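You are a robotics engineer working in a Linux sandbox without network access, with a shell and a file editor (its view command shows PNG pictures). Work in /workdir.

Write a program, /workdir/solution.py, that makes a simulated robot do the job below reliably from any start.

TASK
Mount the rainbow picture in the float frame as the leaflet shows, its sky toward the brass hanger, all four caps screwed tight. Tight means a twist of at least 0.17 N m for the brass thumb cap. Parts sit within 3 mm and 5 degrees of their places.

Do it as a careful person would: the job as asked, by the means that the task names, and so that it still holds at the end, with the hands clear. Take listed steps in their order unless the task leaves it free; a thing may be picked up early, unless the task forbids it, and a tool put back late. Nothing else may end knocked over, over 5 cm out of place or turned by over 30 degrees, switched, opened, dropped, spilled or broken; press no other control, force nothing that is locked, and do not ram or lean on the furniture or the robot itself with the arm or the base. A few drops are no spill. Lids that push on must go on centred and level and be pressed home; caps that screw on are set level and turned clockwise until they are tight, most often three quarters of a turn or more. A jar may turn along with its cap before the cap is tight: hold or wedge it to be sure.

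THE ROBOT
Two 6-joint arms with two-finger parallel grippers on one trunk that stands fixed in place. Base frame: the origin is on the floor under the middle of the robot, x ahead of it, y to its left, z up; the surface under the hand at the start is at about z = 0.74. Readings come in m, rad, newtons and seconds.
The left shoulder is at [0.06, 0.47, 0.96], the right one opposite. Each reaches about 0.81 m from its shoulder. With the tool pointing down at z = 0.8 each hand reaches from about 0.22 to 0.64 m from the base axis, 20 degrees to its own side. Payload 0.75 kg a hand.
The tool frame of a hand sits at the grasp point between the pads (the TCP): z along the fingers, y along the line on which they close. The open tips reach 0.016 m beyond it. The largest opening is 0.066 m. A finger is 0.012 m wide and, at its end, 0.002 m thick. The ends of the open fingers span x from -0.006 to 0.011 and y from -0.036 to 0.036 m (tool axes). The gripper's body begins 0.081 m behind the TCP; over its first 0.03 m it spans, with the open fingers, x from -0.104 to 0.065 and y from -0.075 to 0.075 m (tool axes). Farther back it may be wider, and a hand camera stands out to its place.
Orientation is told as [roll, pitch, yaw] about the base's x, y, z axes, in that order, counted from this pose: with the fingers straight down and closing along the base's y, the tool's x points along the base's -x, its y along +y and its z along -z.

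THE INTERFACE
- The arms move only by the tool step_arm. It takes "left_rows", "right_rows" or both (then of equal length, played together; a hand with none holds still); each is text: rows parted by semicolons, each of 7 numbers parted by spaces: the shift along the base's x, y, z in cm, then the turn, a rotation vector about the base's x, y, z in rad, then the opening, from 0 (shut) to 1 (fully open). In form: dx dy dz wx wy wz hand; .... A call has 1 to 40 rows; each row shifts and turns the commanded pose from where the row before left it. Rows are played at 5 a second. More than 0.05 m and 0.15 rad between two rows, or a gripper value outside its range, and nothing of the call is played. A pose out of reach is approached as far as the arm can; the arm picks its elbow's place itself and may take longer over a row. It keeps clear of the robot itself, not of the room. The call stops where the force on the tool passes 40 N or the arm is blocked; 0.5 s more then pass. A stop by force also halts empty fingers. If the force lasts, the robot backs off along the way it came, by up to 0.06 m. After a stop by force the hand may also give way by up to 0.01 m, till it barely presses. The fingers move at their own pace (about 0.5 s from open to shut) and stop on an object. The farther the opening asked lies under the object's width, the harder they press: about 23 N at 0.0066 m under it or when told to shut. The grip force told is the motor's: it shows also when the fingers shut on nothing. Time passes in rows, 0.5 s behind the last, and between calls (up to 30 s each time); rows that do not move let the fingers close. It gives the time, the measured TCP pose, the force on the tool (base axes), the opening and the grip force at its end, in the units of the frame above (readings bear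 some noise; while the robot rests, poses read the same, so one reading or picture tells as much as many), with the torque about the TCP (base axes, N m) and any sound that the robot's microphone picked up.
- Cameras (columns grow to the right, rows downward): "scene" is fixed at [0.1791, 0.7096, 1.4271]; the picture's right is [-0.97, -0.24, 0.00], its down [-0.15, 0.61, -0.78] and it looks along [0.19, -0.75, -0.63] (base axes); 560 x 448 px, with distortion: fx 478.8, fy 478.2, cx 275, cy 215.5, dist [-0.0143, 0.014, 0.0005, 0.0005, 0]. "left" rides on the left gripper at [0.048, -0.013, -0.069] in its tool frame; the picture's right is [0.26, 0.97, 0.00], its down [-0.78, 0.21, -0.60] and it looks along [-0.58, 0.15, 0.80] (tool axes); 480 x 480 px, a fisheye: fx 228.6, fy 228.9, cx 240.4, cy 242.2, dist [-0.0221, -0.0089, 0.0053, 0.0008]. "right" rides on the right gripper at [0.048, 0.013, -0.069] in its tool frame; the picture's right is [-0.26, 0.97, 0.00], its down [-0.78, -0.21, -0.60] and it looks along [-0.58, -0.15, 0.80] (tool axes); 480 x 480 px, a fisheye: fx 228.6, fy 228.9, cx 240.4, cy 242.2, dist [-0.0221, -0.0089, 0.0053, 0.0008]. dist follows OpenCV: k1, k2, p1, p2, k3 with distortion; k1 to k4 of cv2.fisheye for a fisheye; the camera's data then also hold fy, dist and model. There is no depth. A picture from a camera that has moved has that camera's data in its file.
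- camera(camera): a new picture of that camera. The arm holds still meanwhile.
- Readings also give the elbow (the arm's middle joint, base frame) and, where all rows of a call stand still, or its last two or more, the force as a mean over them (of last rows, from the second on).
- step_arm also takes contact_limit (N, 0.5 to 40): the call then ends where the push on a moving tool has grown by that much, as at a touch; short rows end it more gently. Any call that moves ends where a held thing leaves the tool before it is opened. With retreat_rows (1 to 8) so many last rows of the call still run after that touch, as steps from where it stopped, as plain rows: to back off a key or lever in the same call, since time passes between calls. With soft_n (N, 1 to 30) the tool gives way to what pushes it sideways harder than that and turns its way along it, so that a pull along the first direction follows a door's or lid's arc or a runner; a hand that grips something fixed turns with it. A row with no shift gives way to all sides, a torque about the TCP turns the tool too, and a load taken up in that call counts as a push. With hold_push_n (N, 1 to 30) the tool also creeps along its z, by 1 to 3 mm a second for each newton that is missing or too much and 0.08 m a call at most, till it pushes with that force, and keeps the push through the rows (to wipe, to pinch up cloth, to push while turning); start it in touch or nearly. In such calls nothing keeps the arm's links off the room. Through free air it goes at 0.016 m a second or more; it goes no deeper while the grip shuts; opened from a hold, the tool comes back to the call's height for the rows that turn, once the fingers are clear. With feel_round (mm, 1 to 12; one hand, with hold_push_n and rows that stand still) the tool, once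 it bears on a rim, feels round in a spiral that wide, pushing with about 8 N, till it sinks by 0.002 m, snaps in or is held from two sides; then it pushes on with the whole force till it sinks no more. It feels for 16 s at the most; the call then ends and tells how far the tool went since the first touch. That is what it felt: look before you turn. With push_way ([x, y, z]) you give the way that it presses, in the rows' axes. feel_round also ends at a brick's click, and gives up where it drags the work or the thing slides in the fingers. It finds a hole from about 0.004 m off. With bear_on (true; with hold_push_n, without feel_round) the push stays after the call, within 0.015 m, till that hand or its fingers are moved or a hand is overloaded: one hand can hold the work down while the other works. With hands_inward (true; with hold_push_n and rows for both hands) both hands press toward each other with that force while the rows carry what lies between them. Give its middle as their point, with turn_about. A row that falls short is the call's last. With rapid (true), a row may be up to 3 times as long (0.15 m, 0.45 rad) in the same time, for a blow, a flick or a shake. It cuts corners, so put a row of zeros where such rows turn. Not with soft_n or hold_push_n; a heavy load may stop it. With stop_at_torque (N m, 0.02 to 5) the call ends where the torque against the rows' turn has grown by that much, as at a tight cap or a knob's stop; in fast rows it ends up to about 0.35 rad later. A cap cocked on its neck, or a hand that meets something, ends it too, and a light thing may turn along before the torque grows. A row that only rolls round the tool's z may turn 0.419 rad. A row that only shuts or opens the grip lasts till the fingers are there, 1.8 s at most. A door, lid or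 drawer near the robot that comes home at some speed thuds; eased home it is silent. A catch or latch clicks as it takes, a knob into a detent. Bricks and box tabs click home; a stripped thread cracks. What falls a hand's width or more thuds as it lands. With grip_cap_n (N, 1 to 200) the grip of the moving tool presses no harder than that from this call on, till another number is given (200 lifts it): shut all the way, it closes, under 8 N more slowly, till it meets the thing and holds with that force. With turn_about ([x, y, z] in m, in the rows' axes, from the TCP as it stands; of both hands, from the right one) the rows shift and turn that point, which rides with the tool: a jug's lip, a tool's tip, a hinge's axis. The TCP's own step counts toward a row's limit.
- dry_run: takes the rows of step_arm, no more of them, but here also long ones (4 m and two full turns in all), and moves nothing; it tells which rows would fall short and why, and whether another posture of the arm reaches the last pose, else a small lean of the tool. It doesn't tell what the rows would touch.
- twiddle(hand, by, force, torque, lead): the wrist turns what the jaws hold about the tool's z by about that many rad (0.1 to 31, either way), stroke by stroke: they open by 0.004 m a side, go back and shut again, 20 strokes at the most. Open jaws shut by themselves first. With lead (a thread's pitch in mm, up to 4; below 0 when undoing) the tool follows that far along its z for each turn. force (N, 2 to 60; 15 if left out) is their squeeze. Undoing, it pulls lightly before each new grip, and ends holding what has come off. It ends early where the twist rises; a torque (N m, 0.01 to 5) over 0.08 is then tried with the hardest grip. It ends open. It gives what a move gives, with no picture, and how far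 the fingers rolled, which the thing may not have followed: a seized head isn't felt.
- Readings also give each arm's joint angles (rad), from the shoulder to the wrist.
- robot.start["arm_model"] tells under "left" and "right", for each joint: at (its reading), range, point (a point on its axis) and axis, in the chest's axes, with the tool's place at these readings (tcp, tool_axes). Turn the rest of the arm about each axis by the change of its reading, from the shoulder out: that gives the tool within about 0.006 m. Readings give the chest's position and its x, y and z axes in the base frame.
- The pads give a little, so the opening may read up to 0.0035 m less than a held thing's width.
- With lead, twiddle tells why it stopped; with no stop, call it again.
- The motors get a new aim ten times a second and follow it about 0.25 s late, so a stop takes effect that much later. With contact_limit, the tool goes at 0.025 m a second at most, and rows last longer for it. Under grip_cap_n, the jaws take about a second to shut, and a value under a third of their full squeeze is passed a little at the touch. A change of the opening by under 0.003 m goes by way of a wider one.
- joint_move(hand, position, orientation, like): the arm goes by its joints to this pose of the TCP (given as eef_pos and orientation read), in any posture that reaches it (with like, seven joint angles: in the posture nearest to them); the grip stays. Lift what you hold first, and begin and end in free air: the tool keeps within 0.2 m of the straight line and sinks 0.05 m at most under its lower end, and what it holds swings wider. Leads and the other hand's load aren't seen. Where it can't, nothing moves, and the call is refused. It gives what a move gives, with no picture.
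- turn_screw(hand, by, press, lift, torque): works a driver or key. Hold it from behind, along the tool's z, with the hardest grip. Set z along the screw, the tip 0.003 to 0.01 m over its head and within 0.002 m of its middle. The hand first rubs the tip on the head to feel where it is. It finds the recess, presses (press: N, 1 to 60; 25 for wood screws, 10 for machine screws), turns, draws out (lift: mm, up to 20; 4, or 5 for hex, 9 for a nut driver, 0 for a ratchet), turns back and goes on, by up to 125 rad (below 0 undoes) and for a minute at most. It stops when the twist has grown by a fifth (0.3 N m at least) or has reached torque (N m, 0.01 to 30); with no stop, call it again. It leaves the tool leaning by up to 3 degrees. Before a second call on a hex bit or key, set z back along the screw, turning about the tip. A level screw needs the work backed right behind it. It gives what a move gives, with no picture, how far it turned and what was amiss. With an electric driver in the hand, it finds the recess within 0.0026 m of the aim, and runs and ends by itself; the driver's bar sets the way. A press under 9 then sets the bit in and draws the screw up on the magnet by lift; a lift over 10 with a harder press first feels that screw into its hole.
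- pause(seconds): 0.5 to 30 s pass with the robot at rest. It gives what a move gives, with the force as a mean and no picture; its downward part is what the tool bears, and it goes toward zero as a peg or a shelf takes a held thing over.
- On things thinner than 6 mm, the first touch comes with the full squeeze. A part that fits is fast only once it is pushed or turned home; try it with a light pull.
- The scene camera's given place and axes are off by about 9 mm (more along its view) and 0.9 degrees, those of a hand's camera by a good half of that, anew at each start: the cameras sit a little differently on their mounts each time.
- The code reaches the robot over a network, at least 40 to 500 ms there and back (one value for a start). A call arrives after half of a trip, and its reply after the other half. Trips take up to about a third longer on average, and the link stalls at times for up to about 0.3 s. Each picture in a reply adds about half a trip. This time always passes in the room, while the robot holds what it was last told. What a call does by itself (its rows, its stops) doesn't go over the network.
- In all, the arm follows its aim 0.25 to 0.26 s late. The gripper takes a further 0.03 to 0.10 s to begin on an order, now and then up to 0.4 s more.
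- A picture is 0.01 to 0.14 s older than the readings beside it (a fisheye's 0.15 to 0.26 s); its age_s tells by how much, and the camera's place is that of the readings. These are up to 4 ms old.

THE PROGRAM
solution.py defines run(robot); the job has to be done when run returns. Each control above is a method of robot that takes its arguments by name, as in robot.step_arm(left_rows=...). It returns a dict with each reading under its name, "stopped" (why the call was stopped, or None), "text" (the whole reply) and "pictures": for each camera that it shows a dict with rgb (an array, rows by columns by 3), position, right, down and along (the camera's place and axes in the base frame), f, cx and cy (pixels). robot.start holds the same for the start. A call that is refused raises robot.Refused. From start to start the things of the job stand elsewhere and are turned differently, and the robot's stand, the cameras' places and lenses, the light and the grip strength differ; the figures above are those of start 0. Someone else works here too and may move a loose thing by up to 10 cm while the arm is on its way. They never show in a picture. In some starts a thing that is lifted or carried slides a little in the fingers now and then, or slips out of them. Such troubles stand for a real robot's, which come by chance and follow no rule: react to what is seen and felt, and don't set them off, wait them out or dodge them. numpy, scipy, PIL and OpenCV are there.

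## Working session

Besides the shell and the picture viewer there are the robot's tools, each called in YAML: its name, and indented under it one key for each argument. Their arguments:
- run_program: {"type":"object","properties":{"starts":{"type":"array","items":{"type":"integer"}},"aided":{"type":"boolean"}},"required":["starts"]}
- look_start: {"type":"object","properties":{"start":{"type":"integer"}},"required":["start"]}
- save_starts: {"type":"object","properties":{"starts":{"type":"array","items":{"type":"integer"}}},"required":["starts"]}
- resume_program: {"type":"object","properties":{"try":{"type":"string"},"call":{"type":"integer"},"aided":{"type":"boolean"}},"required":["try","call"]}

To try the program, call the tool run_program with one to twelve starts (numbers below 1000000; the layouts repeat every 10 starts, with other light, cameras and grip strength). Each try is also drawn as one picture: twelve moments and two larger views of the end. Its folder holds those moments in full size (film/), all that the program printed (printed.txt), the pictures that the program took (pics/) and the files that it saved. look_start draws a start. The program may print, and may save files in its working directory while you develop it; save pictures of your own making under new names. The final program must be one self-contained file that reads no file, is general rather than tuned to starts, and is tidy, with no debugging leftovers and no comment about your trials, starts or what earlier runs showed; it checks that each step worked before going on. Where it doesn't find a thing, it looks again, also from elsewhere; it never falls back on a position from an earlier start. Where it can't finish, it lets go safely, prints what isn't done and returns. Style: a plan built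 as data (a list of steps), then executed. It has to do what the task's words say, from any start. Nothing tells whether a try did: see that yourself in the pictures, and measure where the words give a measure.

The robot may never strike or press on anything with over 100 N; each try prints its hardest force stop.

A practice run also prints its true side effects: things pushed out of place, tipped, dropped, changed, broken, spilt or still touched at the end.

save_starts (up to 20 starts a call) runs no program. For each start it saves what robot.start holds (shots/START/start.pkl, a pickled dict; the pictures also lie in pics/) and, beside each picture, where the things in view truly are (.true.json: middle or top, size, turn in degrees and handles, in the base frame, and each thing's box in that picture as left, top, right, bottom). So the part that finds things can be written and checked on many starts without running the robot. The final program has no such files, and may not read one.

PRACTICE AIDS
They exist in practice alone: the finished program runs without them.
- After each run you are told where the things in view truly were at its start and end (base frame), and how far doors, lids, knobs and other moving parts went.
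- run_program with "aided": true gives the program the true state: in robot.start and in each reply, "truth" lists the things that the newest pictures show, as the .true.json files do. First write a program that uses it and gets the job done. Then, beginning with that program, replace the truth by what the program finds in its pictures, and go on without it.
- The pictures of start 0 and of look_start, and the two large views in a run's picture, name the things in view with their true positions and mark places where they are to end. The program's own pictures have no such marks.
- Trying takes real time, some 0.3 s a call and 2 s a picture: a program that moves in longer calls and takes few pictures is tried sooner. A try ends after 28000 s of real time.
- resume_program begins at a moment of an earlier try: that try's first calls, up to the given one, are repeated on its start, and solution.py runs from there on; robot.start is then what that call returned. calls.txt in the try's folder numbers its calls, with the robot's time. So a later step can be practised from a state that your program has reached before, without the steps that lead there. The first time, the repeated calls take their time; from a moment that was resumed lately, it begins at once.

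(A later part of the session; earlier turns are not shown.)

```bash
cd /workdir && cat src/20_fit.py src/30_things.py
```

```text
# ---------------------------------------------------------------- pictures and edge fitting

STEP, RIDGE, ANY = range(3)
WARM, LIGHT, DARK = (1.0, 0.0, -1.0), (0.3, 0.5, 0.2), (-0.3, -0.5, -0.2)
WHITE, GEMS, GREEN = (0.0, 0.0, 1.0), (-0.8, -0.2, 0.0), (-2.5, 2.0, 0.3)
IMAGE_RADIUS = 236


class Rigid:
    """Something with a pose T. The columns of slack are the ways it may be off, one sigma each."""

    def __init__(self, T):
        self.T = T
        self.slack = np.zeros((6, 0))

    @property
    def place(self):
        return self.T[:3, 3]


def slack(shift=(0, 0, 0), spin=(0, 0, 0)):
    sigmas = np.r_[np.broadcast_to(shift, 3), np.broadcast_to(spin, 3)].astype(float)
    return np.diag(sigmas)[:, sigmas > 0]


class View(Rigid):
    """One fisheye picture and the pose of the camera that took it."""

    def __init__(self, picture):
        u, _, vt = np.linalg.svd(np.column_stack([picture[k] for k in ("right", "down", "along")]))
        super().__init__(pose(picture["position"], u @ vt))
        self.rgb = np.asarray(picture["rgb"], np.float32)
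        self.focal = np.array([picture["f"], picture["fy"]])
        self.centre = np.array([picture["cx"], picture["cy"]])
        self.lens = np.r_[np.array(picture["dist"])[3::-1], 1.0]
        rows, columns = np.indices(self.rgb.shape[:2])
        height, width = rows.shape
        inside = np.hypot(columns - width / 2, rows - height / 2) < IMAGE_RADIUS
        self.free = inside & (np.minimum(rows, columns) > 3) & (rows < height - 4) & (columns < width - 4)

    def project(self, points):
        c = (np.asarray(points, float) - self.place) @ self.T[:3, :3]
        r = np.hypot(c[..., 0], c[..., 1]) + 1e-12
        angle = np.minimum(np.arctan2(r, c[..., 2]), 1.9)
        return c[..., :2] * (angle * np.polyval(self.lens, angle ** 2) / r)[..., None] * self.focal + self.centre

    def rays(self, pixels):
        x = (np.asarray(pixels, float) - self.centre) / self.focal
        angle = radius = np.linalg.norm(x, axis=-1, keepdims=True) + 1e-12
        for _ in range(5):
            angle = radius / np.polyval(self.lens, angle ** 2)
        return np.concatenate([x * np.sin(angle) / radius, np.cos(angle)], -1) @ self.T[:3, :3].T

    def colours(self, pixels):
        """The colours at an array of pixels (rows by columns by 2)."""
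        return cv2.remap(self.rgb, pixels.astype(np.float32), None, cv2.INTER_LINEAR)

    def shows(self, pixels):
        at = np.clip(np.rint(pixels), 0, np.array(self.free.shape[::-1]) - 1).astype(int)
        return self.free[at[..., 1], at[..., 0]]

    def cover(self, corners, margin):
        """Marks what the convex solid with these corners hides."""
        share = np.linspace(0, 1, 5)[:, None, None, None]
        pixels = self.project((corners[:, None] * share + corners[None] * (1 - share)).reshape(-1, 3))
        outline = cv2.convexHull(np.rint(pixels).astype(np.int32))
        mask = np.zeros(self.free.shape, np.uint8)
        cv2.fillConvexPoly(mask, outline, 1)
        cv2.polylines(mask, [outline], True, 1, 2 * margin)
        self.free = self.free & (mask == 0)


def marks(points, along, outward, tint=LIGHT, kind=STEP, weight=1.0):
    """Edge samples, one a row. Inside a STEP edge, or on a RIDGE, the colour has more of the tint."""
    count = len(points)
    columns = [np.broadcast_to(c, (count, 3)) for c in (points, along, outward, tint)]
    return np.hstack(columns + [np.full((count, 1), kind), np.full((count, 1), weight)])


def line_marks(a, b, outward, spacing, **style):
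    a, b = np.asarray(a, float), np.asarray(b, float)
    count = max(2, int(np.linalg.norm(b - a) / spacing))
    return marks(a + (b - a) * ((np.arange(count) + 0.5) / count)[:, None], unit(b - a), outward, **style)


def ring_marks(centre, radius, count, **style):
    angles = np.arange(count) * 2 * np.pi / count
    outward = np.column_stack([np.cos(angles), np.sin(angles), np.zeros(count)])
    return marks(np.asarray(centre) + radius * outward, np.cross(Z, outward), outward, **style)


def find_edges(view, pixels, normals, tints, kinds, reach):
    """For each sample, the offsets (pixels) and strengths (0 to 1) of the three best edges across it."""
    steps = np.arange(-reach - 4, reach + 4.01, 0.5)
    raw = view.colours(pixels[:, None] + normals[:, None] * steps[:, None])
    answers = []
    for colours in (np.log(raw + 12.0), raw):
        slope = ndimage.gaussian_filter1d(colours, 1.7, axis=1, order=1)
        crest = ndimage.gaussian_filter1d(colours, 3.2, axis=1, order=2)
        answers.append(np.choose(kinds[:, None], [-6.0 * np.einsum("nsc,nc->ns", slope, tints),
                                                  -24.0 * np.einsum("nsc,nc->ns", crest, tints),
                                                  3.0 * np.linalg.norm(slope, axis=2)]))
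    contrast, answer = answers
    before, here, after = answer[:, :-2], answer[:, 1:-1], answer[:, 2:]
    peaks = (here > before) & (here >= after) & (here > 0) & (np.abs(steps[1:-1]) <= reach)
    strength = np.where(peaks, np.maximum(contrast[:, 1:-1], 0), 0)
    offsets = steps[1:-1] + 0.25 * (before - after) / np.minimum(before - 2 * here + after, -1e-6)
    best = np.argsort(-strength, axis=1)[:, :3]
    strength, offsets = np.take_along_axis(strength, best, 1), np.take_along_axis(offsets, best, 1)
    strength = strength ** 2 / (strength ** 2 + 0.12 ** 2) * np.sqrt(strength / (strength[:, :1] + 1e-9))
    return np.where(strength > 0, offsets, 0), strength


def visible_marks(view, body, solids):
    """The body's edge samples that this view can show, with their places, pixels and pixel normals."""
    rows = body.marks(carry(inverse(body.T), view.place))
    points = carry(body.T, rows[:, :3])
    pixels = view.project(points)
    keep = view.shows(pixels)
    for solid in solids:
        if solid is not body:
            keep &= ~solid.hides(view.place, points)
    rows, points, pixels = rows[keep], points[keep], pixels[keep]
    along, outward = (view.project(points + 1e-4 * rows[:, k:k + 3] @ body.T[:3, :3].T) - pixels for k in (3, 6))
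    normals = unit(along[:, ::-1] * (1, -1))
    normals *= np.where((normals * outward).sum(1) < 0, -1, 1)[:, None]
    return rows, points, pixels, normals


class Fit:
    """Moves views and bodies, each within its slack, till the bodies' edges lie on those in the pictures."""

    def __init__(self, views, bodies, solids=(), reaches=(10, 5, 3), guesses=0):
        self.views, self.bodies, self.solids = views, bodies, solids
        movers = [m for m in (*views, *bodies) if m.slack.shape[1]]
        ends = np.cumsum([0] + [m.slack.shape[1] for m in movers])
        self.span = {m: slice(a, b) for m, a, b in zip(movers, ends, ends[1:])}
        self.state = np.zeros(ends[-1])
        self.information = np.eye(ends[-1])
        self.counts = {}
        origins = [m.T for m in movers]
        for reach in reaches:
            if not self.measure(reach):
                break
            self.solve(reach, guesses if reach == reaches[0] else 0)
            for mover, origin in zip(movers, origins):
                mover.T = nudged(origin, mover.slack @ self.state[self.span[mover]])

    def measure(self, reach):
        blocks, self.owners = [], []
        for view, body in itertools.product(self.views, self.bodies):
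            rows, points, pixels, normals = visible_marks(view, body, self.solids)
            if not len(rows):
                continue
            pull = np.stack([((view.project(points + 1e-5 * e) - pixels) * normals).sum(1) for e in (X, Y, Z)], 1) * 1e5
            slopes = np.zeros((len(rows), len(self.state)))
            for mover, sign in ((body, 1), (view, -1)):
                if mover in self.span:
                    slopes[:, self.span[mover]] = sign * np.hstack([pull, np.cross(points - mover.place, pull)]) @ mover.slack
            found = find_edges(view, pixels, normals, rows[:, 9:12], rows[:, 12].astype(int), reach)
            blocks.append((slopes, *found, rows[:, 13]))
            self.owners.append((view, body, len(rows)))
        if blocks:
            self.slopes, self.offsets, self.strengths, self.weights = map(np.concatenate, zip(*blocks))
        return bool(blocks)

    def match(self, step, blur):
        misses = self.offsets - (self.slopes @ step)[:, None]
        return self.strengths * np.exp(-0.5 * (misses / blur) ** 2)

    def merit(self, step, blur):
        agreement = np.log1p(self.match(step, blur).sum(1) / 0.15)
        return 0.25 * self.weights @ agreement - 0.5 * np.sum((self.state + step) ** 2)

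    def settle(self, step, blurs):
        for blur in blurs:
            match = self.match(step, blur)
            shares = match / (match.sum(1, keepdims=True) + 0.15) * (0.25 * self.weights / blur ** 2)[:, None]
            information = self.slopes.T @ (self.slopes * shares.sum(1)[:, None]) + np.eye(len(step))
            step = np.linalg.solve(information, self.slopes.T @ (shares * self.offsets).sum(1) - self.state)
        return self.merit(step, blurs[-1]), step, information

    def solve(self, reach, guesses):
        blurs = np.geomspace(reach / 2.5, max(0.6, reach / 9), 9)
        tries = [self.settle(np.zeros(len(self.state)), blurs)]
        if guesses:
            steps = np.random.default_rng(0).normal(size=(guesses, len(self.state)))
            steps = sorted(steps, key=lambda step: -self.merit(step, blurs[4]))[:max(3, guesses // 25)]
            tries += [self.settle(step, blurs[3:]) for step in steps]
        self.score, step, self.information = max(tries, key=lambda t: t[0])
        agreement = self.match(step, 1.0).max(1)
        self.state = self.state + step
        pieces = np.split(agreement, np.cumsum([count for *_, count in self.owners])[:-1])
        self.counts = {(view, body): (piece.sum(), count) for (view, body, count), piece in zip(self.owners, pieces)}

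    def tally(self, thing):
        """How many edge samples of this body or view were found, and how many were looked for."""
        return np.sum([(0, 0)] + [count for pair, count in self.counts.items() if thing in pair], axis=0)

    def support(self, thing):
        found, sought = self.tally(thing)
        return found / (sought + 3)

    def spread(self, mover):
        """The covariance of the mover's pose after the fit."""
        span = self.span[mover]
        return mover.slack @ np.linalg.inv(self.information)[span, span] @ mover.slack.T


# ---------------------------------------------------------------- the kit
# Kit axes: the origin lies on the table under the middle of the frame, x toward the hanger, z up.

TABLE_HEIGHT = 0.74
BOARD_HALF, BOARD_TOP = np.array([0.1593, 0.3994, 0.0]), 0.009
BACK_HALF, BACK_TOP = np.array([0.0898, 0.1145, 0.0]), 0.0222
PLATE_HALF, PLATE_THICK = np.array([0.075, 0.1, 0.0]), 0.004
PICTURE_HALF = np.array([0.0557, 0.0697, 0.0])
REST_TOP = 0.033
STUD_TOP, STUD_RADIUS, HOLE_RADIUS = 0.0587, 0.0028, 0.0039
STUDS = np.array([[x, y, 0.0] for x in (0.06, -0.06) for y in (0.085, -0.085)])


def outline_marks(half, low, high, eye, spacing, **style):
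    """The outline of a slab: a side's lower edge where the side faces the eye, else its upper one."""
    rows = []
    for normal, along in ((X, Y), (-X, Y), (Y, X), (-Y, X)):
        middle, run = normal * half, along * half * 0.97
        middle = middle + Z * (low if (eye - middle) @ normal > 0 else high)
        rows.append(line_marks(middle - run, middle + run, normal, spacing, **style))
    return np.vstack(rows)


def flank_marks(foot, radius, low, high, eye, spacing, **style):
    """The two straight sides of an upright cylinder's outline."""
    toward = (eye - foot) * (1, 1, 0)
    share = min(radius / (np.linalg.norm(toward) + 1e-9), 0.99)
    rows = []
    for sign in (1, -1):
        normal = unit(toward) * share + sign * np.cross(Z, unit(toward)) * np.sqrt(1 - share ** 2)
        side = foot + normal * radius
        rows.append(line_marks(side + Z * low, side + Z * high, normal, spacing, **style))
    return np.vstack(rows)


def box_distance(points, low, high):
    """Signed distances from the box between these two corners."""
    beyond = np.maximum(low - points, points - high)
    return np.linalg.norm(np.maximum(beyond, 0), axis=-1) + np.minimum(beyond.max(-1), 0)


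def post_distance(points, radius, low, high):
    """Signed distances from a cylinder round the z axis."""
    flat = np.stack([np.hypot(points[..., 0], points[..., 1]), points[..., 2]], -1)
    return box_distance(flat, np.array([-radius, low]), np.array([radius, high]))


class Slab(Rigid):
    half, low, high = None, 0.0, 0.0

    def bounds(self):
        return Z * self.low - self.half, Z * self.high + self.half

    def distance(self, points):
        return box_distance(carry(inverse(self.T), points), *self.bounds())

    def hides(self, eye, points):
        eye, points = carry(inverse(self.T), eye), carry(inverse(self.T), points)
        low, high = self.bounds()
        rim = np.array([0.0015, 0.0015, 0.0])
        a, b = ((corner - eye) / (points - eye + 1e-12) for corner in (low - rim, high + rim))
        enters, leaves = np.minimum(a, b).max(1), np.maximum(a, b).min(1)
        return (enters < leaves) & (enters < 0.98) & (leaves > 0)

    def spans(self, point, margin=0.0):
        return (np.abs(carry(inverse(self.T), point)[..., :2]) < self.half[:2] + margin).all(-1)


class Board(Slab):
    half, high = BOARD_HALF, BOARD_TOP

    def marks(self, eye):
        return outline_marks(self.half, self.low, self.high, eye, 0.01, tint=WARM)


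class Back(Slab):
    half, low, high = BACK_HALF, BOARD_TOP, BACK_TOP

    def marks(self, eye):
        return outline_marks(self.half, self.low, self.high, eye, 0.005, tint=DARK)

    def stud(self, index, height=STUD_TOP):
        return carry(self.T, STUDS[index] + Z * height)

    def distance(self, points):
        studs = post_distance(carry(inverse(self.T), points)[:, None] - STUDS, STUD_RADIUS, 0, STUD_TOP)
        return np.minimum(super().distance(points), studs.min(1))


class Plate(Slab):
    """A plate with four holes; its origin is the middle of its underside."""
    half, high = PLATE_HALF, PLATE_THICK

    def hole_marks(self, eye, **style):
        rings = [ring_marks(hole + Z * PLATE_THICK, HOLE_RADIUS, 8, **style)
                 for hole in STUDS if np.linalg.norm(hole - eye) < 0.2]
        return rings


class Panel(Plate):
    name = "picture"

    def marks(self, eye):
        return np.vstack([outline_marks(self.half, 0.0038, 0.0038, eye, 0.006, tint=WHITE),
                          outline_marks(PICTURE_HALF, 0.0044, 0.0044, eye, 0.006, tint=GEMS, weight=0.6),
                          *self.hole_marks(eye, tint=(0, 0, -1))])


class Pane(Plate):
    name = "pane"

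    def marks(self, eye):
        return outline_marks(self.half - (0.0005, 0.0004, 0), 0.0022, 0.0022, eye, 0.005, tint=GREEN, kind=RIDGE)

    def hides(self, eye, points):
        return np.zeros(len(points), bool)
```

```bash
cd /workdir && cat src/40_arm.py src/50_rig.py
```

```text
# ---------------------------------------------------------------- the arms

FULL_WIDTH, TIP = 0.066, 0.016
MOUNTS = {"left": pose([0.0476, -0.0127, -0.069], turn([-0.544, -0.418, 1.2645])),
          "right": pose([0.0476, 0.0127, -0.069], turn([-0.449, -0.5825, 1.7593]))}
DEAD_BAND = np.array([4.8, 12.0, 7.0, 2.8, 3.0, 5.5]) * 1e-3
JOINTS_LOW = np.array([-2.9, -1.7, 0.42, -2.9, 0.25, -2.9])
JOINTS_HIGH = np.array([2.9, 1.19, 2.75, 2.9, 2.1, 2.9])
FINGER_BLADE = np.array([[-2.4, 0, 16], [7.3, 0, 16], [-2.4, 2, 16], [7.3, 2, 16], [13.7, 16, -16], [-14, 16, -16],
                         [-28, 7, -55], [20, 7, -55], [16, 30, -55], [-28, 30, -55]]) * 1e-3
FINGER_HEEL = np.array([[x, y, z] for x in (-22, 16)
                        for y, z in ((16, -17), (27, -22), (31, -30), (33, -62), (8, -62))]) * 1e-3


def finger_solids(width):
    return [(solid + Y * width / 2) * (1, sign, 1) for sign in (1, -1) for solid in (FINGER_BLADE, FINGER_HEEL)]


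class Fingers(Rigid):
    """The fingers' outline as their own camera sees it, in tool axes."""

    def __init__(self, width):
        super().__init__(np.eye(4))
        self.width = width

    def marks(self, eye):
        edges = (((5.2, 0, 16), (-0.3, 0, 16), (0, -1, 1), 0.001),
                 ((-3.2, 0.22, 13.8), (-18.9, 4.56, -30), (-1, -1, 0), 0.002),
                 ((7.65, 2.9, 14.1), (13.35, 15.0, -14.1), (1, 1, 0), 0.0015))
        return np.vstack([line_marks(*((np.array(end) * 1e-3 + Y * self.width / 2) * (1, sign, 1) for end in (a, b)),
                                     np.multiply(outward, (1, sign, 1)), spacing, tint=DARK, weight=3.0)
                          for sign in (1, -1) for a, b, outward, spacing in edges])


class Arm:
    """One arm, with a Kalman filter for what parts its readings from its true pose in kit axes.

    The errors: the base's pose (6), joint offsets (6), sag of four joints, the camera's mount (6).
    """
    PRIOR = np.r_[0.02, 0.02, 0.006, 0.004, 0.004, 0.06,
                  0.01, 0.01, 0.012, 0.04, 0.04, 0.04, [0.006] * 4, [0.005] * 3, [0.005] * 3]
    UNMODELLED = np.r_[[0.0008] * 3, [0.004] * 3]

    def __init__(self, hand):
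        self.hand = hand
        self.base = pose(-Z * TABLE_HEIGHT)
        self.errors = np.zeros(len(self.PRIOR))
        self.doubt = np.diag(self.PRIOR ** 2)
        self.reading = self.aim = self.width = self.force = self.torque = None
        self.drift = np.zeros(6)
        self.opening = FULL_WIDTH
        self.load = self.hold = None

    def read(self, reply):
        get = lambda name: np.array(reply[f"{self.hand}_{name}"], float)
        told = pose(get("eef_pos"), Rotation.from_euler("xyz", get("orientation")).as_matrix() @ DOWN)
        angles = np.delete(get("joint angles"), 2)
        solved = backward(self.hand, told, angles)
        self.reading = angles if solved is None or np.abs(solved - angles).max() > 0.02 else solved
        self.width, self.force, self.torque = float(get("gripper_width")), get("wrist_force"), get("ft_torque")

    def offsets(self, q, errors):
        T, axes, points = chain(self.hand, q)
        levers = (np.cross(T[:3, 3] - 0.1 * T[:3, 2] - points, -Z) * axes).sum(1)[1:5] / (0.5, 0.3, 0.1, 0.1)
        return errors[6:12] + np.r_[0, errors[12:16] * levers, 0]

    def stand(self, errors):
        return pose(errors[:3], turn(errors[3:6])) @ self.base

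    def tool(self, q, errors=None):
        errors = self.errors if errors is None else errors
        return self.stand(errors) @ forward(self.hand, q + self.offsets(q, errors))

    def mount(self, errors=None):
        return nudged(MOUNTS[self.hand], (self.errors if errors is None else errors)[16:])

    @property
    def T(self):
        """Where the tool is meant to be."""
        return self.tool(self.aim)

    @property
    def actual(self):
        return self.tool(self.reading)

    @property
    def root(self):
        return carry(self.stand(self.errors), shoulder(self.hand))

    def joints(self, T, near=None):
        q = backward(self.hand, inverse(self.stand(self.errors)) @ T, near)
        return None if q is None else q - self.offsets(q - self.offsets(q, self.errors), self.errors)

    def room(self, T):
        """How far (rad) the joints stay from their limits at this pose; below 0 it is out of reach."""
        q = self.joints(T)
        return -1.0 if q is None else min((q - JOINTS_LOW).min(), (JOINTS_HIGH - q).min())

    def calibrate_mount(self, view):
        """Finds the camera's true place on the hand from the fingers in its picture."""
        told, fingers = view.T, Fingers(self.width)
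        view.T, view.slack = MOUNTS[self.hand], slack(0.005, 0.005)
        fit = Fit([view], [fingers], reaches=(30, 10, 4, 2), guesses=200)
        found = fit.support(fingers) > 0.6
        if found:
            self.errors[16:] = gap(MOUNTS[self.hand], view.T)
            self.doubt[16:, 16:] = fit.spread(view)
        view.T = told
        return found

    def predict(self, q):
        """The camera's pose at these readings, its slopes by the errors, and its covariance."""
        camera = lambda errors: self.tool(q, errors) @ self.mount(errors)
        T = camera(self.errors)
        slopes = np.column_stack([gap(T, camera(self.errors + e * 1e-4)) * 1e4 for e in np.eye(len(self.errors))])
        return T, slopes, slopes @ self.doubt @ slopes.T + np.diag(self.UNMODELLED ** 2)

    def learn(self, slopes, before, step, after):
        gain = self.doubt @ slopes.T @ np.linalg.inv(before)
        self.errors = self.errors + gain @ step
        self.doubt = self.doubt - gain @ (before - after) @ gain.T
        self.doubt[:12, :12] += np.diag(np.r_[[1e-4] * 6, [3e-4] * 6] ** 2)

    def rows(self, path, openings):
        """The rows that lead along a joint path; each joint is led by its friction's dead band."""
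        rows, last = [], forward(self.hand, self.aim + DEAD_BAND * self.drift)
        for q, opening in zip(path, openings):
            self.drift = np.clip(self.drift + (q - self.aim) / 0.0006, -1, 1)
            self.aim, self.opening = q, opening
            lead = forward(self.hand, q + DEAD_BAND * self.drift)
            step, last = gap(last, lead), lead
            rows.append(" ".join(f"{v:.5f}" for v in (*step[:3] * 100, *step[3:], opening / FULL_WIDTH)))
        return ";".join(rows)


# ---------------------------------------------------------------- moving and looking

FAST, SLOW, CREEP = 0.035, 0.012, 0.004
ROW_TURN = 0.105
TRAVEL_HEIGHT = 0.13


class Trouble(Exception):
    """A step did not work out."""


def aim_axes(yaw, lean=0.0):
    """Tool axes: jaws level and across yaw; with lean above 0 the tips point along yaw, camera below."""
    return turn(Z * yaw) @ turn(-Y * lean) @ DOWN


class Rig:
    """The robot, and what it knows of the kit."""

    def __init__(self, robot):
        self.robot = robot
        self.arms = [Arm(hand) for hand in HANDS]
        self.board = self.back = self.panel = self.pane = None
        self.landmarks, self.solids = [], []
        self.note(robot.start)
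        for arm in self.arms:
            arm.aim = arm.reading

    def other(self, arm):
        return self.arms[arm is self.arms[0]]

    def note(self, reply):
        for arm in self.arms:
            arm.read(reply)
        return reply

    def play(self, paths, openings=None, **options):
        """Plays joint paths of equal length. Returns False where the robot stopped on the way."""
        count = len(next(iter(paths.values())))
        openings = {arm: np.broadcast_to((openings or {}).get(arm, arm.opening), count) for arm in paths}
        for first in range(0, count, 40):
            part = slice(first, first + 40)
            rows = {f"{arm.hand}_rows": arm.rows(path[part], openings[arm][part]) for arm, path in paths.items()}
            if self.note(self.robot.step_arm(**rows, **options))["stopped"]:
                for arm in paths:
                    arm.aim, arm.drift = arm.reading, np.zeros(6)
                return False
        return True

    @staticmethod
    def line(arm, goals, pace):
        """The joint path straight through these tool poses, easing off at the end."""
        corners = [arm.T, *goals]
        steps = [gap(a, b) for a, b in zip(corners, goals)]
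        turn_pace = min(ROW_TURN, pace * 6)
        lengths = [max(np.linalg.norm(s[:3]) / pace, np.linalg.norm(s[3:]) / turn_pace, 1e-6) for s in steps]
        ends = np.cumsum(lengths)
        path, q = [], arm.aim
        for at in eased(ends[-1]) * ends[-1]:
            k = min(np.searchsorted(ends, at), len(ends) - 1)
            q = arm.joints(nudged(corners[k], steps[k] * (1 - (ends[k] - at) / lengths[k])), q)
            if q is None:
                raise Trouble("a pose is out of reach")
            path.append(q)
        return path

    def move(self, arm, *goals, pace=SLOW, opening=None, **options):
        path = self.line(arm, goals, pace)
        return self.play({arm: path}, None if opening is None else {arm: opening}, **options)

    def swing(self, arm, goal, opening=None):
        """Goes through free air by the joints."""
        start, end = arm.aim, arm.joints(goal)
        poses = [forward(arm.hand, q) for q in np.linspace(start, end, 21)]
        steps = np.array([gap(a, b) for a, b in zip(poses, poses[1:])])
        length = 20 * max(np.linalg.norm(steps[:, :3], axis=1).max() / FAST,
                          np.linalg.norm(steps[:, 3:], axis=1).max() / ROW_TURN)
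        path = [start + (end - start) * share for share in eased(length)]
        done = self.play({arm: path}, None if opening is None else {arm: opening})
        arm.aim = arm.reading
        return done

    def grip(self, arm, opening, **options):
        return self.play({arm: [arm.aim] * 2}, {arm: opening}, **options)

    def snap(self, arm):
        return View(self.robot.camera(camera=arm.hand)["pictures"][arm.hand])

    def place_view(self, arm, view):
        """Gives a new picture its expected pose and masks the robot in it."""
        q = backward(arm.hand, view.T @ inverse(MOUNTS[arm.hand]), arm.reading)
        view.joints = arm.reading if q is None else q
        view.T = arm.mount()
        for solid in finger_solids(arm.width):
            view.cover(solid, 4)
        view.free[int(view.project([-0.02, 0.0, -0.06])[1]):] = False
        view.T = arm.tool(view.joints) @ view.T
        return view

    def locate(self, arm, view, loose=()):
        """Places the view by the landmarks, and the loose bodies with it. Returns the fit."""
        expected, slopes, doubt = arm.predict(view.joints)
        view.T, view.slack = expected, np.linalg.cholesky(doubt)
        rough = np.sqrt(doubt.diagonal()[3:].max()) > 0.008
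        fit = Fit([view], [*self.landmarks, *loose], self.solids, *(((40, 12, 5, 3), 300) if rough else ((12, 5, 3), 30)))
        if fit.support(view) > 0.25:
            arm.learn(slopes, doubt, gap(expected, view.T), fit.spread(view))
        else:
            view.T = expected
        view.slack = slack()
        view.tool = view.T @ inverse(arm.mount())
        return fit

    def look(self, arm):
        """A placed picture from a hand in free air; the arm then knows where it truly is."""
        view = self.place_view(arm, self.snap(arm))
        view.fit = self.locate(arm, view)
        seen = arm.joints(view.tool, arm.reading)
        arm.aim = arm.reading if seen is None else seen
        return view


def eased(length):
    """Shares of a way, one a row, for a way that takes this many rows at full pace."""
    full = int(np.ceil(length - 1e-9))
    paces = np.array([1.0] if length < 0.4 else [0.6] + [1.0] * (full - 1) + [0.45, 0.15])
    return np.cumsum(paces) / paces.sum()
```

```bash
cd /workdir && cat dev/harness.py dev/setup0.py dev/e1.py dev/lib.py dev/geo.py dev/top.py dev/moved.py
```

```text
# ======== dev harness
import pickle, time
class Rec:
    def __init__(s,robot):
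        s.r=robot; s.start=robot.start; s.Refused=robot.Refused; s.log=[('start',{},robot.start)]; s.truth=robot.start.get('truth'); s.out=open('out.txt','w'); s.t=0; s.extra=[]
        b=[t for t in s.truth or [] if 'board' in t['name']]
        s.O=np.array(b[0]['centre'])*(1,1,0)+(.01,0,.74) if b else None
    def __getattr__(s,n):
        def f(**k):
            r=getattr(s.r,n)(**k); s.log.append((n,k,r)); s.t=r.get('time',s.t); s.last=r
            if r.get('truth'): s.truth=r['truth']
            ex={a:b for a,b in r.items() if a not in('stopped','text','time','truth','pictures','taken') and not a.startswith(('left_','right_','chest','left joints','right joints'))}
            if r.get('stopped') or ex: s.say('!!',n,r.get('stopped'),ex)
            return r
        return f
    def say(s,*a):
        with np.printoptions(suppress=True,linewidth=200,precision=1): print(len(s.log)-1,*a,file=s.out,flush=True)
    def things(s,name): return [(np.array(t['centre'])-s.O,t['yaw'],t['tilt']) for t in s.truth if name in t['name']]
    def tell(s,name,near=None):
        T=s.things(name)
        if near is not None: T=sorted(T,key=lambda t:np.linalg.norm(t[0]-near))[:1]
        return [((t[0]*1e3).round().tolist(),t[1],t[2]) for t in T]
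    def save(s): pickle.dump(dict(log=s.log,extra=s.extra),open('log.pkl','wb'))
def setup(R):
    rig=Rig(R)
    rig.board,rig.back,rig.panel,rig.pane=Board(pose([-.01,0,0])),Back(pose()),Panel(pose([-.07,.27,REST_TOP])),Pane(pose([-.07,-.27,REST_TOP]))
    rig.landmarks=[rig.board,rig.back,rig.panel,rig.pane]; rig.solids=[rig.back,rig.panel]
    for arm in rig.arms:
        arm.base=pose(-R.O); v=View(R.start['pictures'][arm.hand]); ok=arm.calibrate_mount(v); f=rig.locate(arm,rig.place_view(arm,v)); R.say(ok,f.support(v))
    for arm in rig.arms:
        s=SIDE[arm.hand]
        for p,yaw,lean in (((-.05,.24,.2),.5,0),((0,.2,.11),1.2,.4),((-.08,.3,.12),-.5,-.2),((-.08,.33,.2),.3,0)):
            rig.swing(arm,pose(np.array(p)*(1,-s,1),aim_axes(s*yaw,lean))); A=arm.actual; v=rig.look(arm); R.say(arm.hand,round(v.fit.support(v),2),gap(A,v.tool)*1e3)
    return rig
def servo(R,rig,arm,T,tol=.0008,n=4):
    for i in range(n):
        rig.move(arm,T); v=rig.look(arm); e=gap(v.tool,T); R.say('  servo',e*1e3,'read',gap(arm.actual,v.tool)[:3]*1e3)
        if np.linalg.norm(e[:2])<tol and abs(e[2])<2*tol: break
def pinch_axes(yaw,pitch,flip):
    z=heading(yaw)*np.cos(pitch)-Z*np.sin(pitch); x=flip*np.cross(Z,heading(yaw)); return np.column_stack([x,np.cross(z,x),z])
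def run(robot):
    R=Rec(robot)
    try: main(R)
    finally: R.save()
def captest(R):
    rig=setup(R); L,A=rig.arms
    G=lambda p:pose(p,aim_axes(.5))@pose([-.002,0,-.0125])
    c=np.array([.1,-.29,0])
    for h in (.07,.04,.03):
        c=min(R.things('cap'),key=lambda t:np.linalg.norm(t[0]-c))[0]; rig.swing(A,G(c+Z*h),opening=.045)
    servo(R,rig,A,G(c+Z*.025),n=2); servo(R,rig,A,G(c),.0012,2)
    rig.grip(A,0); v=rig.look(A); R.say('w',A.width,R.log[-2][2]['right_grasp_force'],R.tell('cap',c))
    H=inverse(v.tool)@pose(c); H[1,3]=0; R.say('hold',H[:3,3]*1e3)
    rig.move(A,G(c+Z*.09)); s=rig.back.stud(3); at=lambda h:pose(s+Z*(.0075+h))@inverse(H)
    rig.swing(A,at(.03)); servo(R,rig,A,at(.004)); R.say(R.tell('cap',s))
    for h in (0,-.003,-.006,-.009):
        rig.move(A,at(h),pace=CREEP); q=A.aim; v=rig.look(A); A.aim=q; R.say('down',h,gap(at(0),v.tool)*1e3,A.force,R.tell('cap',s))
    for i in range(6):
        r=rig.note(R.twiddle(hand='right',by=3.,force=20,torque=.25,lead=1.5)); R.say(r['time'],r['right_ft_torque'],A.width); v=rig.look(A); R.say(gap(at(0),v.tool)*1e3,R.tell('cap',s),R.tell('back'))
    A.opening=.04; rig.grip(A,.04); rig.move(A,shifted(A.T,Z*.05)); rig.look(A); R.say(R.tell('cap',s)); R.say([t for t in R.truth if 'cap' in t['name'] or 'back' in t['name']])
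def bite(E,yaw,pitch,flip,w,s):
    Rm=pinch_axes(yaw,pitch,flip); up=Rm[:,1]*np.sign(Rm[2,1]); return pose(E-Rm[:,2]*(TIP-s)+up*(w/2+.1*s),Rm)
def panetest(R):
    rig=setup(R); L,A=rig.arms; rad=np.radians
    E=np.array([-.07,-.37,REST_TOP]); yaw=np.pi/2; s=.022
    for f in (1,-1): R.say(f,A.joints(bite(E,yaw,.5,f,.024,s)),A.joints(bite(np.array([0,-.1,.08]),yaw,.1,f,.004,s)))
    f=1
    T=bite(E-Z*.003,yaw,.5,f,.024,s)
    rig.swing(A,shifted(T,[0,-.04,.1]),opening=.024); rig.look(A); servo(R,rig,A,shifted(T,[0,-.04,0]),.002,2); R.say(R.tell('pane')); rig.move(A,T); rig.look(A); R.camera(camera='scene')
    rig.landmarks.remove(rig.pane)
    P=E+Y*.146; path=[];ws=[]
    for u in np.linspace(0,1,12):
        a=rad(17)*u; th=.5+(rad(11)-.5)*u; w=.024+(.007-.024)*u
        path.append(A.joints(bite(P+.146*(-Y*np.cos(a)+Z*np.sin(a)),yaw,th,f,w,s),A.aim)); ws.append(w)
    rig.play({A:path},{A:ws}); R.say('raised',R.tell('pane'),A.force); rig.grip(A,0); R.say(A.width,R.tell('pane'),A.force); rig.look(A)
    rig.move(A,shifted(A.T,Z*.06)); v=rig.look(A); R.say('lifted',A.width,R.tell('pane'),np.degrees(np.arcsin(-v.tool[2,2])),v.tool[:3,3]*1e3); R.camera(camera='scene')
    rig.move(A,bite(np.array([0,-.098,.11]),yaw,rad(7),f,.004,s)); v=rig.look(A); R.say('over',A.width,R.tell('pane'),np.degrees(np.arcsin(-v.tool[2,2])),v.tool[:3,3]*1e3)
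    rig.swing(L,pose([0,.11,.11],aim_axes(np.pi/2,-.6))); rig.look(L); R.camera(camera='scene')
    rig.swing(L,pose([-.02,.03,.13],aim_axes(-.3,0))); rig.look(L); R.say(R.tell('pane'))
    rig.note(R.pause(seconds=20)); R.say(A.width,R.tell('pane'))
def ident(R):
    rig=Rig(R); rng=np.random.default_rng(0); L,A=rig.arms
    rig.swing(L,pose([.35,.25,.25],aim_axes(0))); T=pose([.42,-.12,.13],aim_axes(.5)); rig.swing(A,T); q0=A.aim; c=q0+DEAD_BAND*A.drift
    d=np.ones(6); c=q0.copy(); A.drift*=0
    for i in range(110):
        d*=np.where(rng.random(6)<.25,-1,1); d=np.where(np.abs(c-q0)>.04,-np.sign(c-q0),d)
        c2=c+d*rng.uniform(0,1,6)*np.array([6,12,9,6,7,7])*1e-3*(i%10!=9); st=gap(forward('right',c),forward('right',c2)); c=c2; n=[1,3][i//20%2]
        R.step_arm(right_rows=';'.join([' '.join('%.5f'%v for v in (*st[:3]*100/n,*st[3:]/n,1))]*n))
        v=rig.snap(A); R.extra.append((c,backward('right',v.T@inverse(MOUNTS['right']),c),n)); R.log[-1]=('camera',{},{})
def main(R):
    {.314:captest,.3119:panetest}.get(R.start['left_eef_pos'][0],ident)(R)
import glob,pickle,json,sys,time
for _f in sorted(glob.glob('/workdir/src/[0-9]*.py')): exec(compile(open(_f).read(),_f,'exec'))
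from mos import mos
np.set_printoptions(suppress=True,linewidth=200,precision=2)
def readT(rep,h): return pose(rep[h+'_eef_pos'],Rotation.from_euler('xyz',rep[h+'_orientation']).as_matrix()@DOWN)
def overlay(v,bodies,solids=(),S=1,mask=False):
    im=v.rgb.astype(np.uint8).copy()
    if mask: im[~v.free]=im[~v.free]//2+np.array([0,0,40],np.uint8)
    if S!=1: im=cv2.resize(im,None,fx=S,fy=S,interpolation=cv2.INTER_CUBIC)
    for b in bodies:
        for p in visible_marks(v,b,solids)[2]: cv2.circle(im,tuple(np.rint((p+.5)*S-.5).astype(int)),1,(255,0,255),-1)
    return im
def crop(im,c,r):
    x,y=np.clip(np.rint(c).astype(int),0,im.shape[0]-1); return cv2.copyMakeBorder(im,r,r,r,r,0)[y:y+2*r,x:x+2*r]
from lib import *
MOUNT={'left':pose([.0476,-.0127,-.069],turn([-.544,-.418,1.2645])),'right':pose([.0476,.0127,-.069],turn([-.449,-.5825,1.7593]))}
G=dict(bx=.16,by=.4,bz=.749,fc=.01,fx=.09,fy=.115,fz=.761,px=.075,py=.1,pz=.777,gx=.054,gy=.072,gz=.7775,hx=.06,hy=.085,hr=.0045,ax=.075,ay=.1,az=.775,sx=.06,sy=.085,sr=.003,sz=.798,st=.002,ar=.0045)
def box(c,half,z0,z1,eye,tint,sp,**k):
    out=[]
    for n,t in ((X,Y),(-X,Y),(Y,X),(-Y,X)):
        m=c+n*np.r_[half,0]; z=z0 if (eye-m)@n>0 else z1; e=t*np.r_[half,0]*.97
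        out.append(line_marks(m-e+Z*z,m+e+Z*z,n,sp,tint=tint,**k))
    return np.vstack(out)
CORN=np.array([[1,1,0],[1,-1,0],[-1,1,0],[-1,-1,0.]])
def groups(G,eye):
    g=type('g',(),G); P=np.array([-.06,.27,0]);A=np.array([-.06,-.27,0]); F=X*g.fc
    o={}
    o['board']=box(0*X,(g.bx,g.by),.74,g.bz,eye,WARM,.012)
    o['back']=box(F,(g.fx,g.fy),g.bz,g.fz,eye,DARK,.008)
    o['panel']=box(P,(g.px,g.py),g.pz,g.pz,eye,WHITE,.008)
    o['gems']=box(P,(g.gx,g.gy),g.gz,g.gz,eye,GEMS,.008)
    o['holes']=np.vstack([ring_marks(P+c*(g.hx,g.hy,0)+Z*g.pz,g.hr,8,tint=(0,0,-1)) for c in CORN])
    o['pane']=box(A,(g.ax,g.ay),g.az,g.az,eye,GREEN,.008,kind=RIDGE)
    o['aholes']=np.vstack([ring_marks(A+c*(g.hx,g.hy,0)+Z*.777,g.ar,8,tint=(3,-2,-1),weight=.3) for c in CORN])
    s=[];t=[]
    for c in CORN:
        m=F+c*(g.sx,g.sy,0); n=unit(np.cross(Z,eye-m))
        for k in (1,-1): s.append(line_marks(m+k*n*g.sr+Z*.764,m+k*n*g.sr+Z*.796,k*n,.005,kind=ANY))
        t.append(ring_marks(m+Z*g.sz,g.st,8,tint=WHITE))
    o['stud']=np.vstack(s); o['top']=np.vstack(t)
    return o
class W(Rigid):
    def __init__(s,T,n): super().__init__(T); s.n=n
    def marks(s,eye): return groups(G,eye)[s.n]
class Sol(Rigid):
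    def __init__(s,T,half): super().__init__(T); s.half=half
    def hides(s,eye,P):
        e=carry(inverse(s.T),eye); p=carry(inverse(s.T),P); t=e[2]/(e[2]-p[:,2]); h=e+(p-e)*t[:,None]
        return (p[:,2]<-.0125)&(np.abs(h[:,:2])<s.half).all(1)
FING=np.array([[-2.4,0,16],[7.3,0,16],[-2.4,2,16],[7.3,2,16],[13.7,16,-16],[-14,16,-16],[-28,7,-55],[20,7,-55],[20,30,-55],[-28,30,-55]])*1e-3
BULGE=np.array([[x,y,z] for x in(-22,19) for y,z in((16,-16),(30,-18),(36,-28),(36,-60),(8,-60))])*1e-3
RAIL=np.array([[x,y,z] for x in(-.104,.02) for y in(-.075,.075) for z in(-.066,-.08)])
mounts=pickle.load(open('mounts.pkl','rb'))
def load(s):
    D=pickle.load(open(f'../runs/005_start{s}/log.pkl','rb')); B=np.array([t['centre'] for t in D['start']['truth'] if 'board' in t['name']][0])*(1,1,0)
    vs=[]
    for e in D['log']:
        if e['tag']!='cam':continue
        v=View(e['pic']); v.h=h=e['h']; v.e=e; v.read=v.T@inverse(MOUNT[h]); v.M=mounts[s,h]; v.T=v.M; w=e['rep'][h+'_gripper_width']; v.start=s
        for k in(1,-1):
            for sh in (FING,BULGE): v.cover((sh+Y*w/2)*(1,k,1),4)
        v.free[400:]=False
        v.T=v.read@v.M; v.B=pose(B); v.sol=[Sol(pose(B+[-.06,.27,.777]),(.077,.102)),Sol(pose(B+[.01,0,.761]),(.09,.115))]; vs.append(v)
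    return vs
if __name__=='__main__':
  V=[]
  for s in (0,5,9):
    vs=load(s); t0=time.time()
    for v in vs:
        bs=[W(v.B,n) for n in('board','back','panel','gems','pane')]
        v.slack=slack(.007,.045); f=Fit([v],bs,v.sol,(40,12,5,3),300); v.sup=f.support(v)
    print(s,time.time()-t0,np.array([v.sup for v in vs]).round(1)); V+=vs
  pickle.dump([v.T for v in V],open('Ts.pkl','wb'))
  o=sorted(V,key=lambda v:v.sup)
  mos([overlay(v,[W(v.B,n) for n in groups(G,Z)],v.sol,mask=True) for v in o[:4]+[o[20],o[60]]],'a.png',3)
from lib import *
L=pickle.load(open('../runs/007_start10/log.pkl','rb'))['log']
class Fake: start=L[0][2]
rig=Rig(Fake); O=np.array([.405,-.055,.74])
rig.board,rig.back,rig.panel,rig.pane=Board(pose([-.01,0,0])),Back(pose()),Panel(pose([-.07,.27,REST_TOP])),Pane(pose([-.07,-.27,REST_TOP]))
rig.landmarks=[rig.board,rig.back,rig.panel,rig.pane]; rig.solids=[rig.back,rig.panel]
for arm in rig.arms:
    arm.base=pose(-O); v=View(Fake.start['pictures'][arm.hand]); arm.calibrate_mount(v); rig.locate(arm,rig.place_view(arm,v))
V={}
for i,(n,k,r) in enumerate(L[1:25],1):
    if n=='camera':
        arm=rig.arms[k['camera']=='right']; v=rig.place_view(arm,View(r['pictures'][arm.hand])); rig.locate(arm,v); V[i]=v
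    else: rig.note(r)
xs,ys=np.meshgrid(np.arange(.6,-.4,-.002),np.arange(.8,-.8,-.002),indexing='ij')
P=np.dstack([xs,ys,0*xs])
im=np.where((ys>0)[...,None],V[8].colours(V[8].project(P)),V[16].colours(V[16].project(P))).astype(np.uint8); im[::50,::2]=255; im[::2,::50]=255
mos([im,Fake.start['pictures']['scene']['rgb']],'a.png',2)
v=V[24]
for uv,z in (((205,115),.033),((230,110),.033),((245,237),.033),((273,241),.033),((283,96),.033),((297,95),.033),((290,177),.033),((311,178),.033)):
    r=v.rays(uv); print((v.place+r*(z-v.place[2])/r[2])*1e3)
from lib import *
d=sys.argv[1]; L=pickle.load(open(d+'/log.pkl','rb'))['log']; seen=[]
for i,(n,k,r) in enumerate(L):
    for t in r.get('truth') or []:
        key=(t['name'],t['centre'],t.get('tilt'))
        if 'shirt' in t['name'] or any(a==key[0] and np.abs(np.subtract(b,key[1])).max()<.0015 for a,b,c in seen): continue
        seen.append(key)
        if i: print(i,n,key,t.get('yaw'),t.get('size') if 'basket' in t['name'] else '')
```

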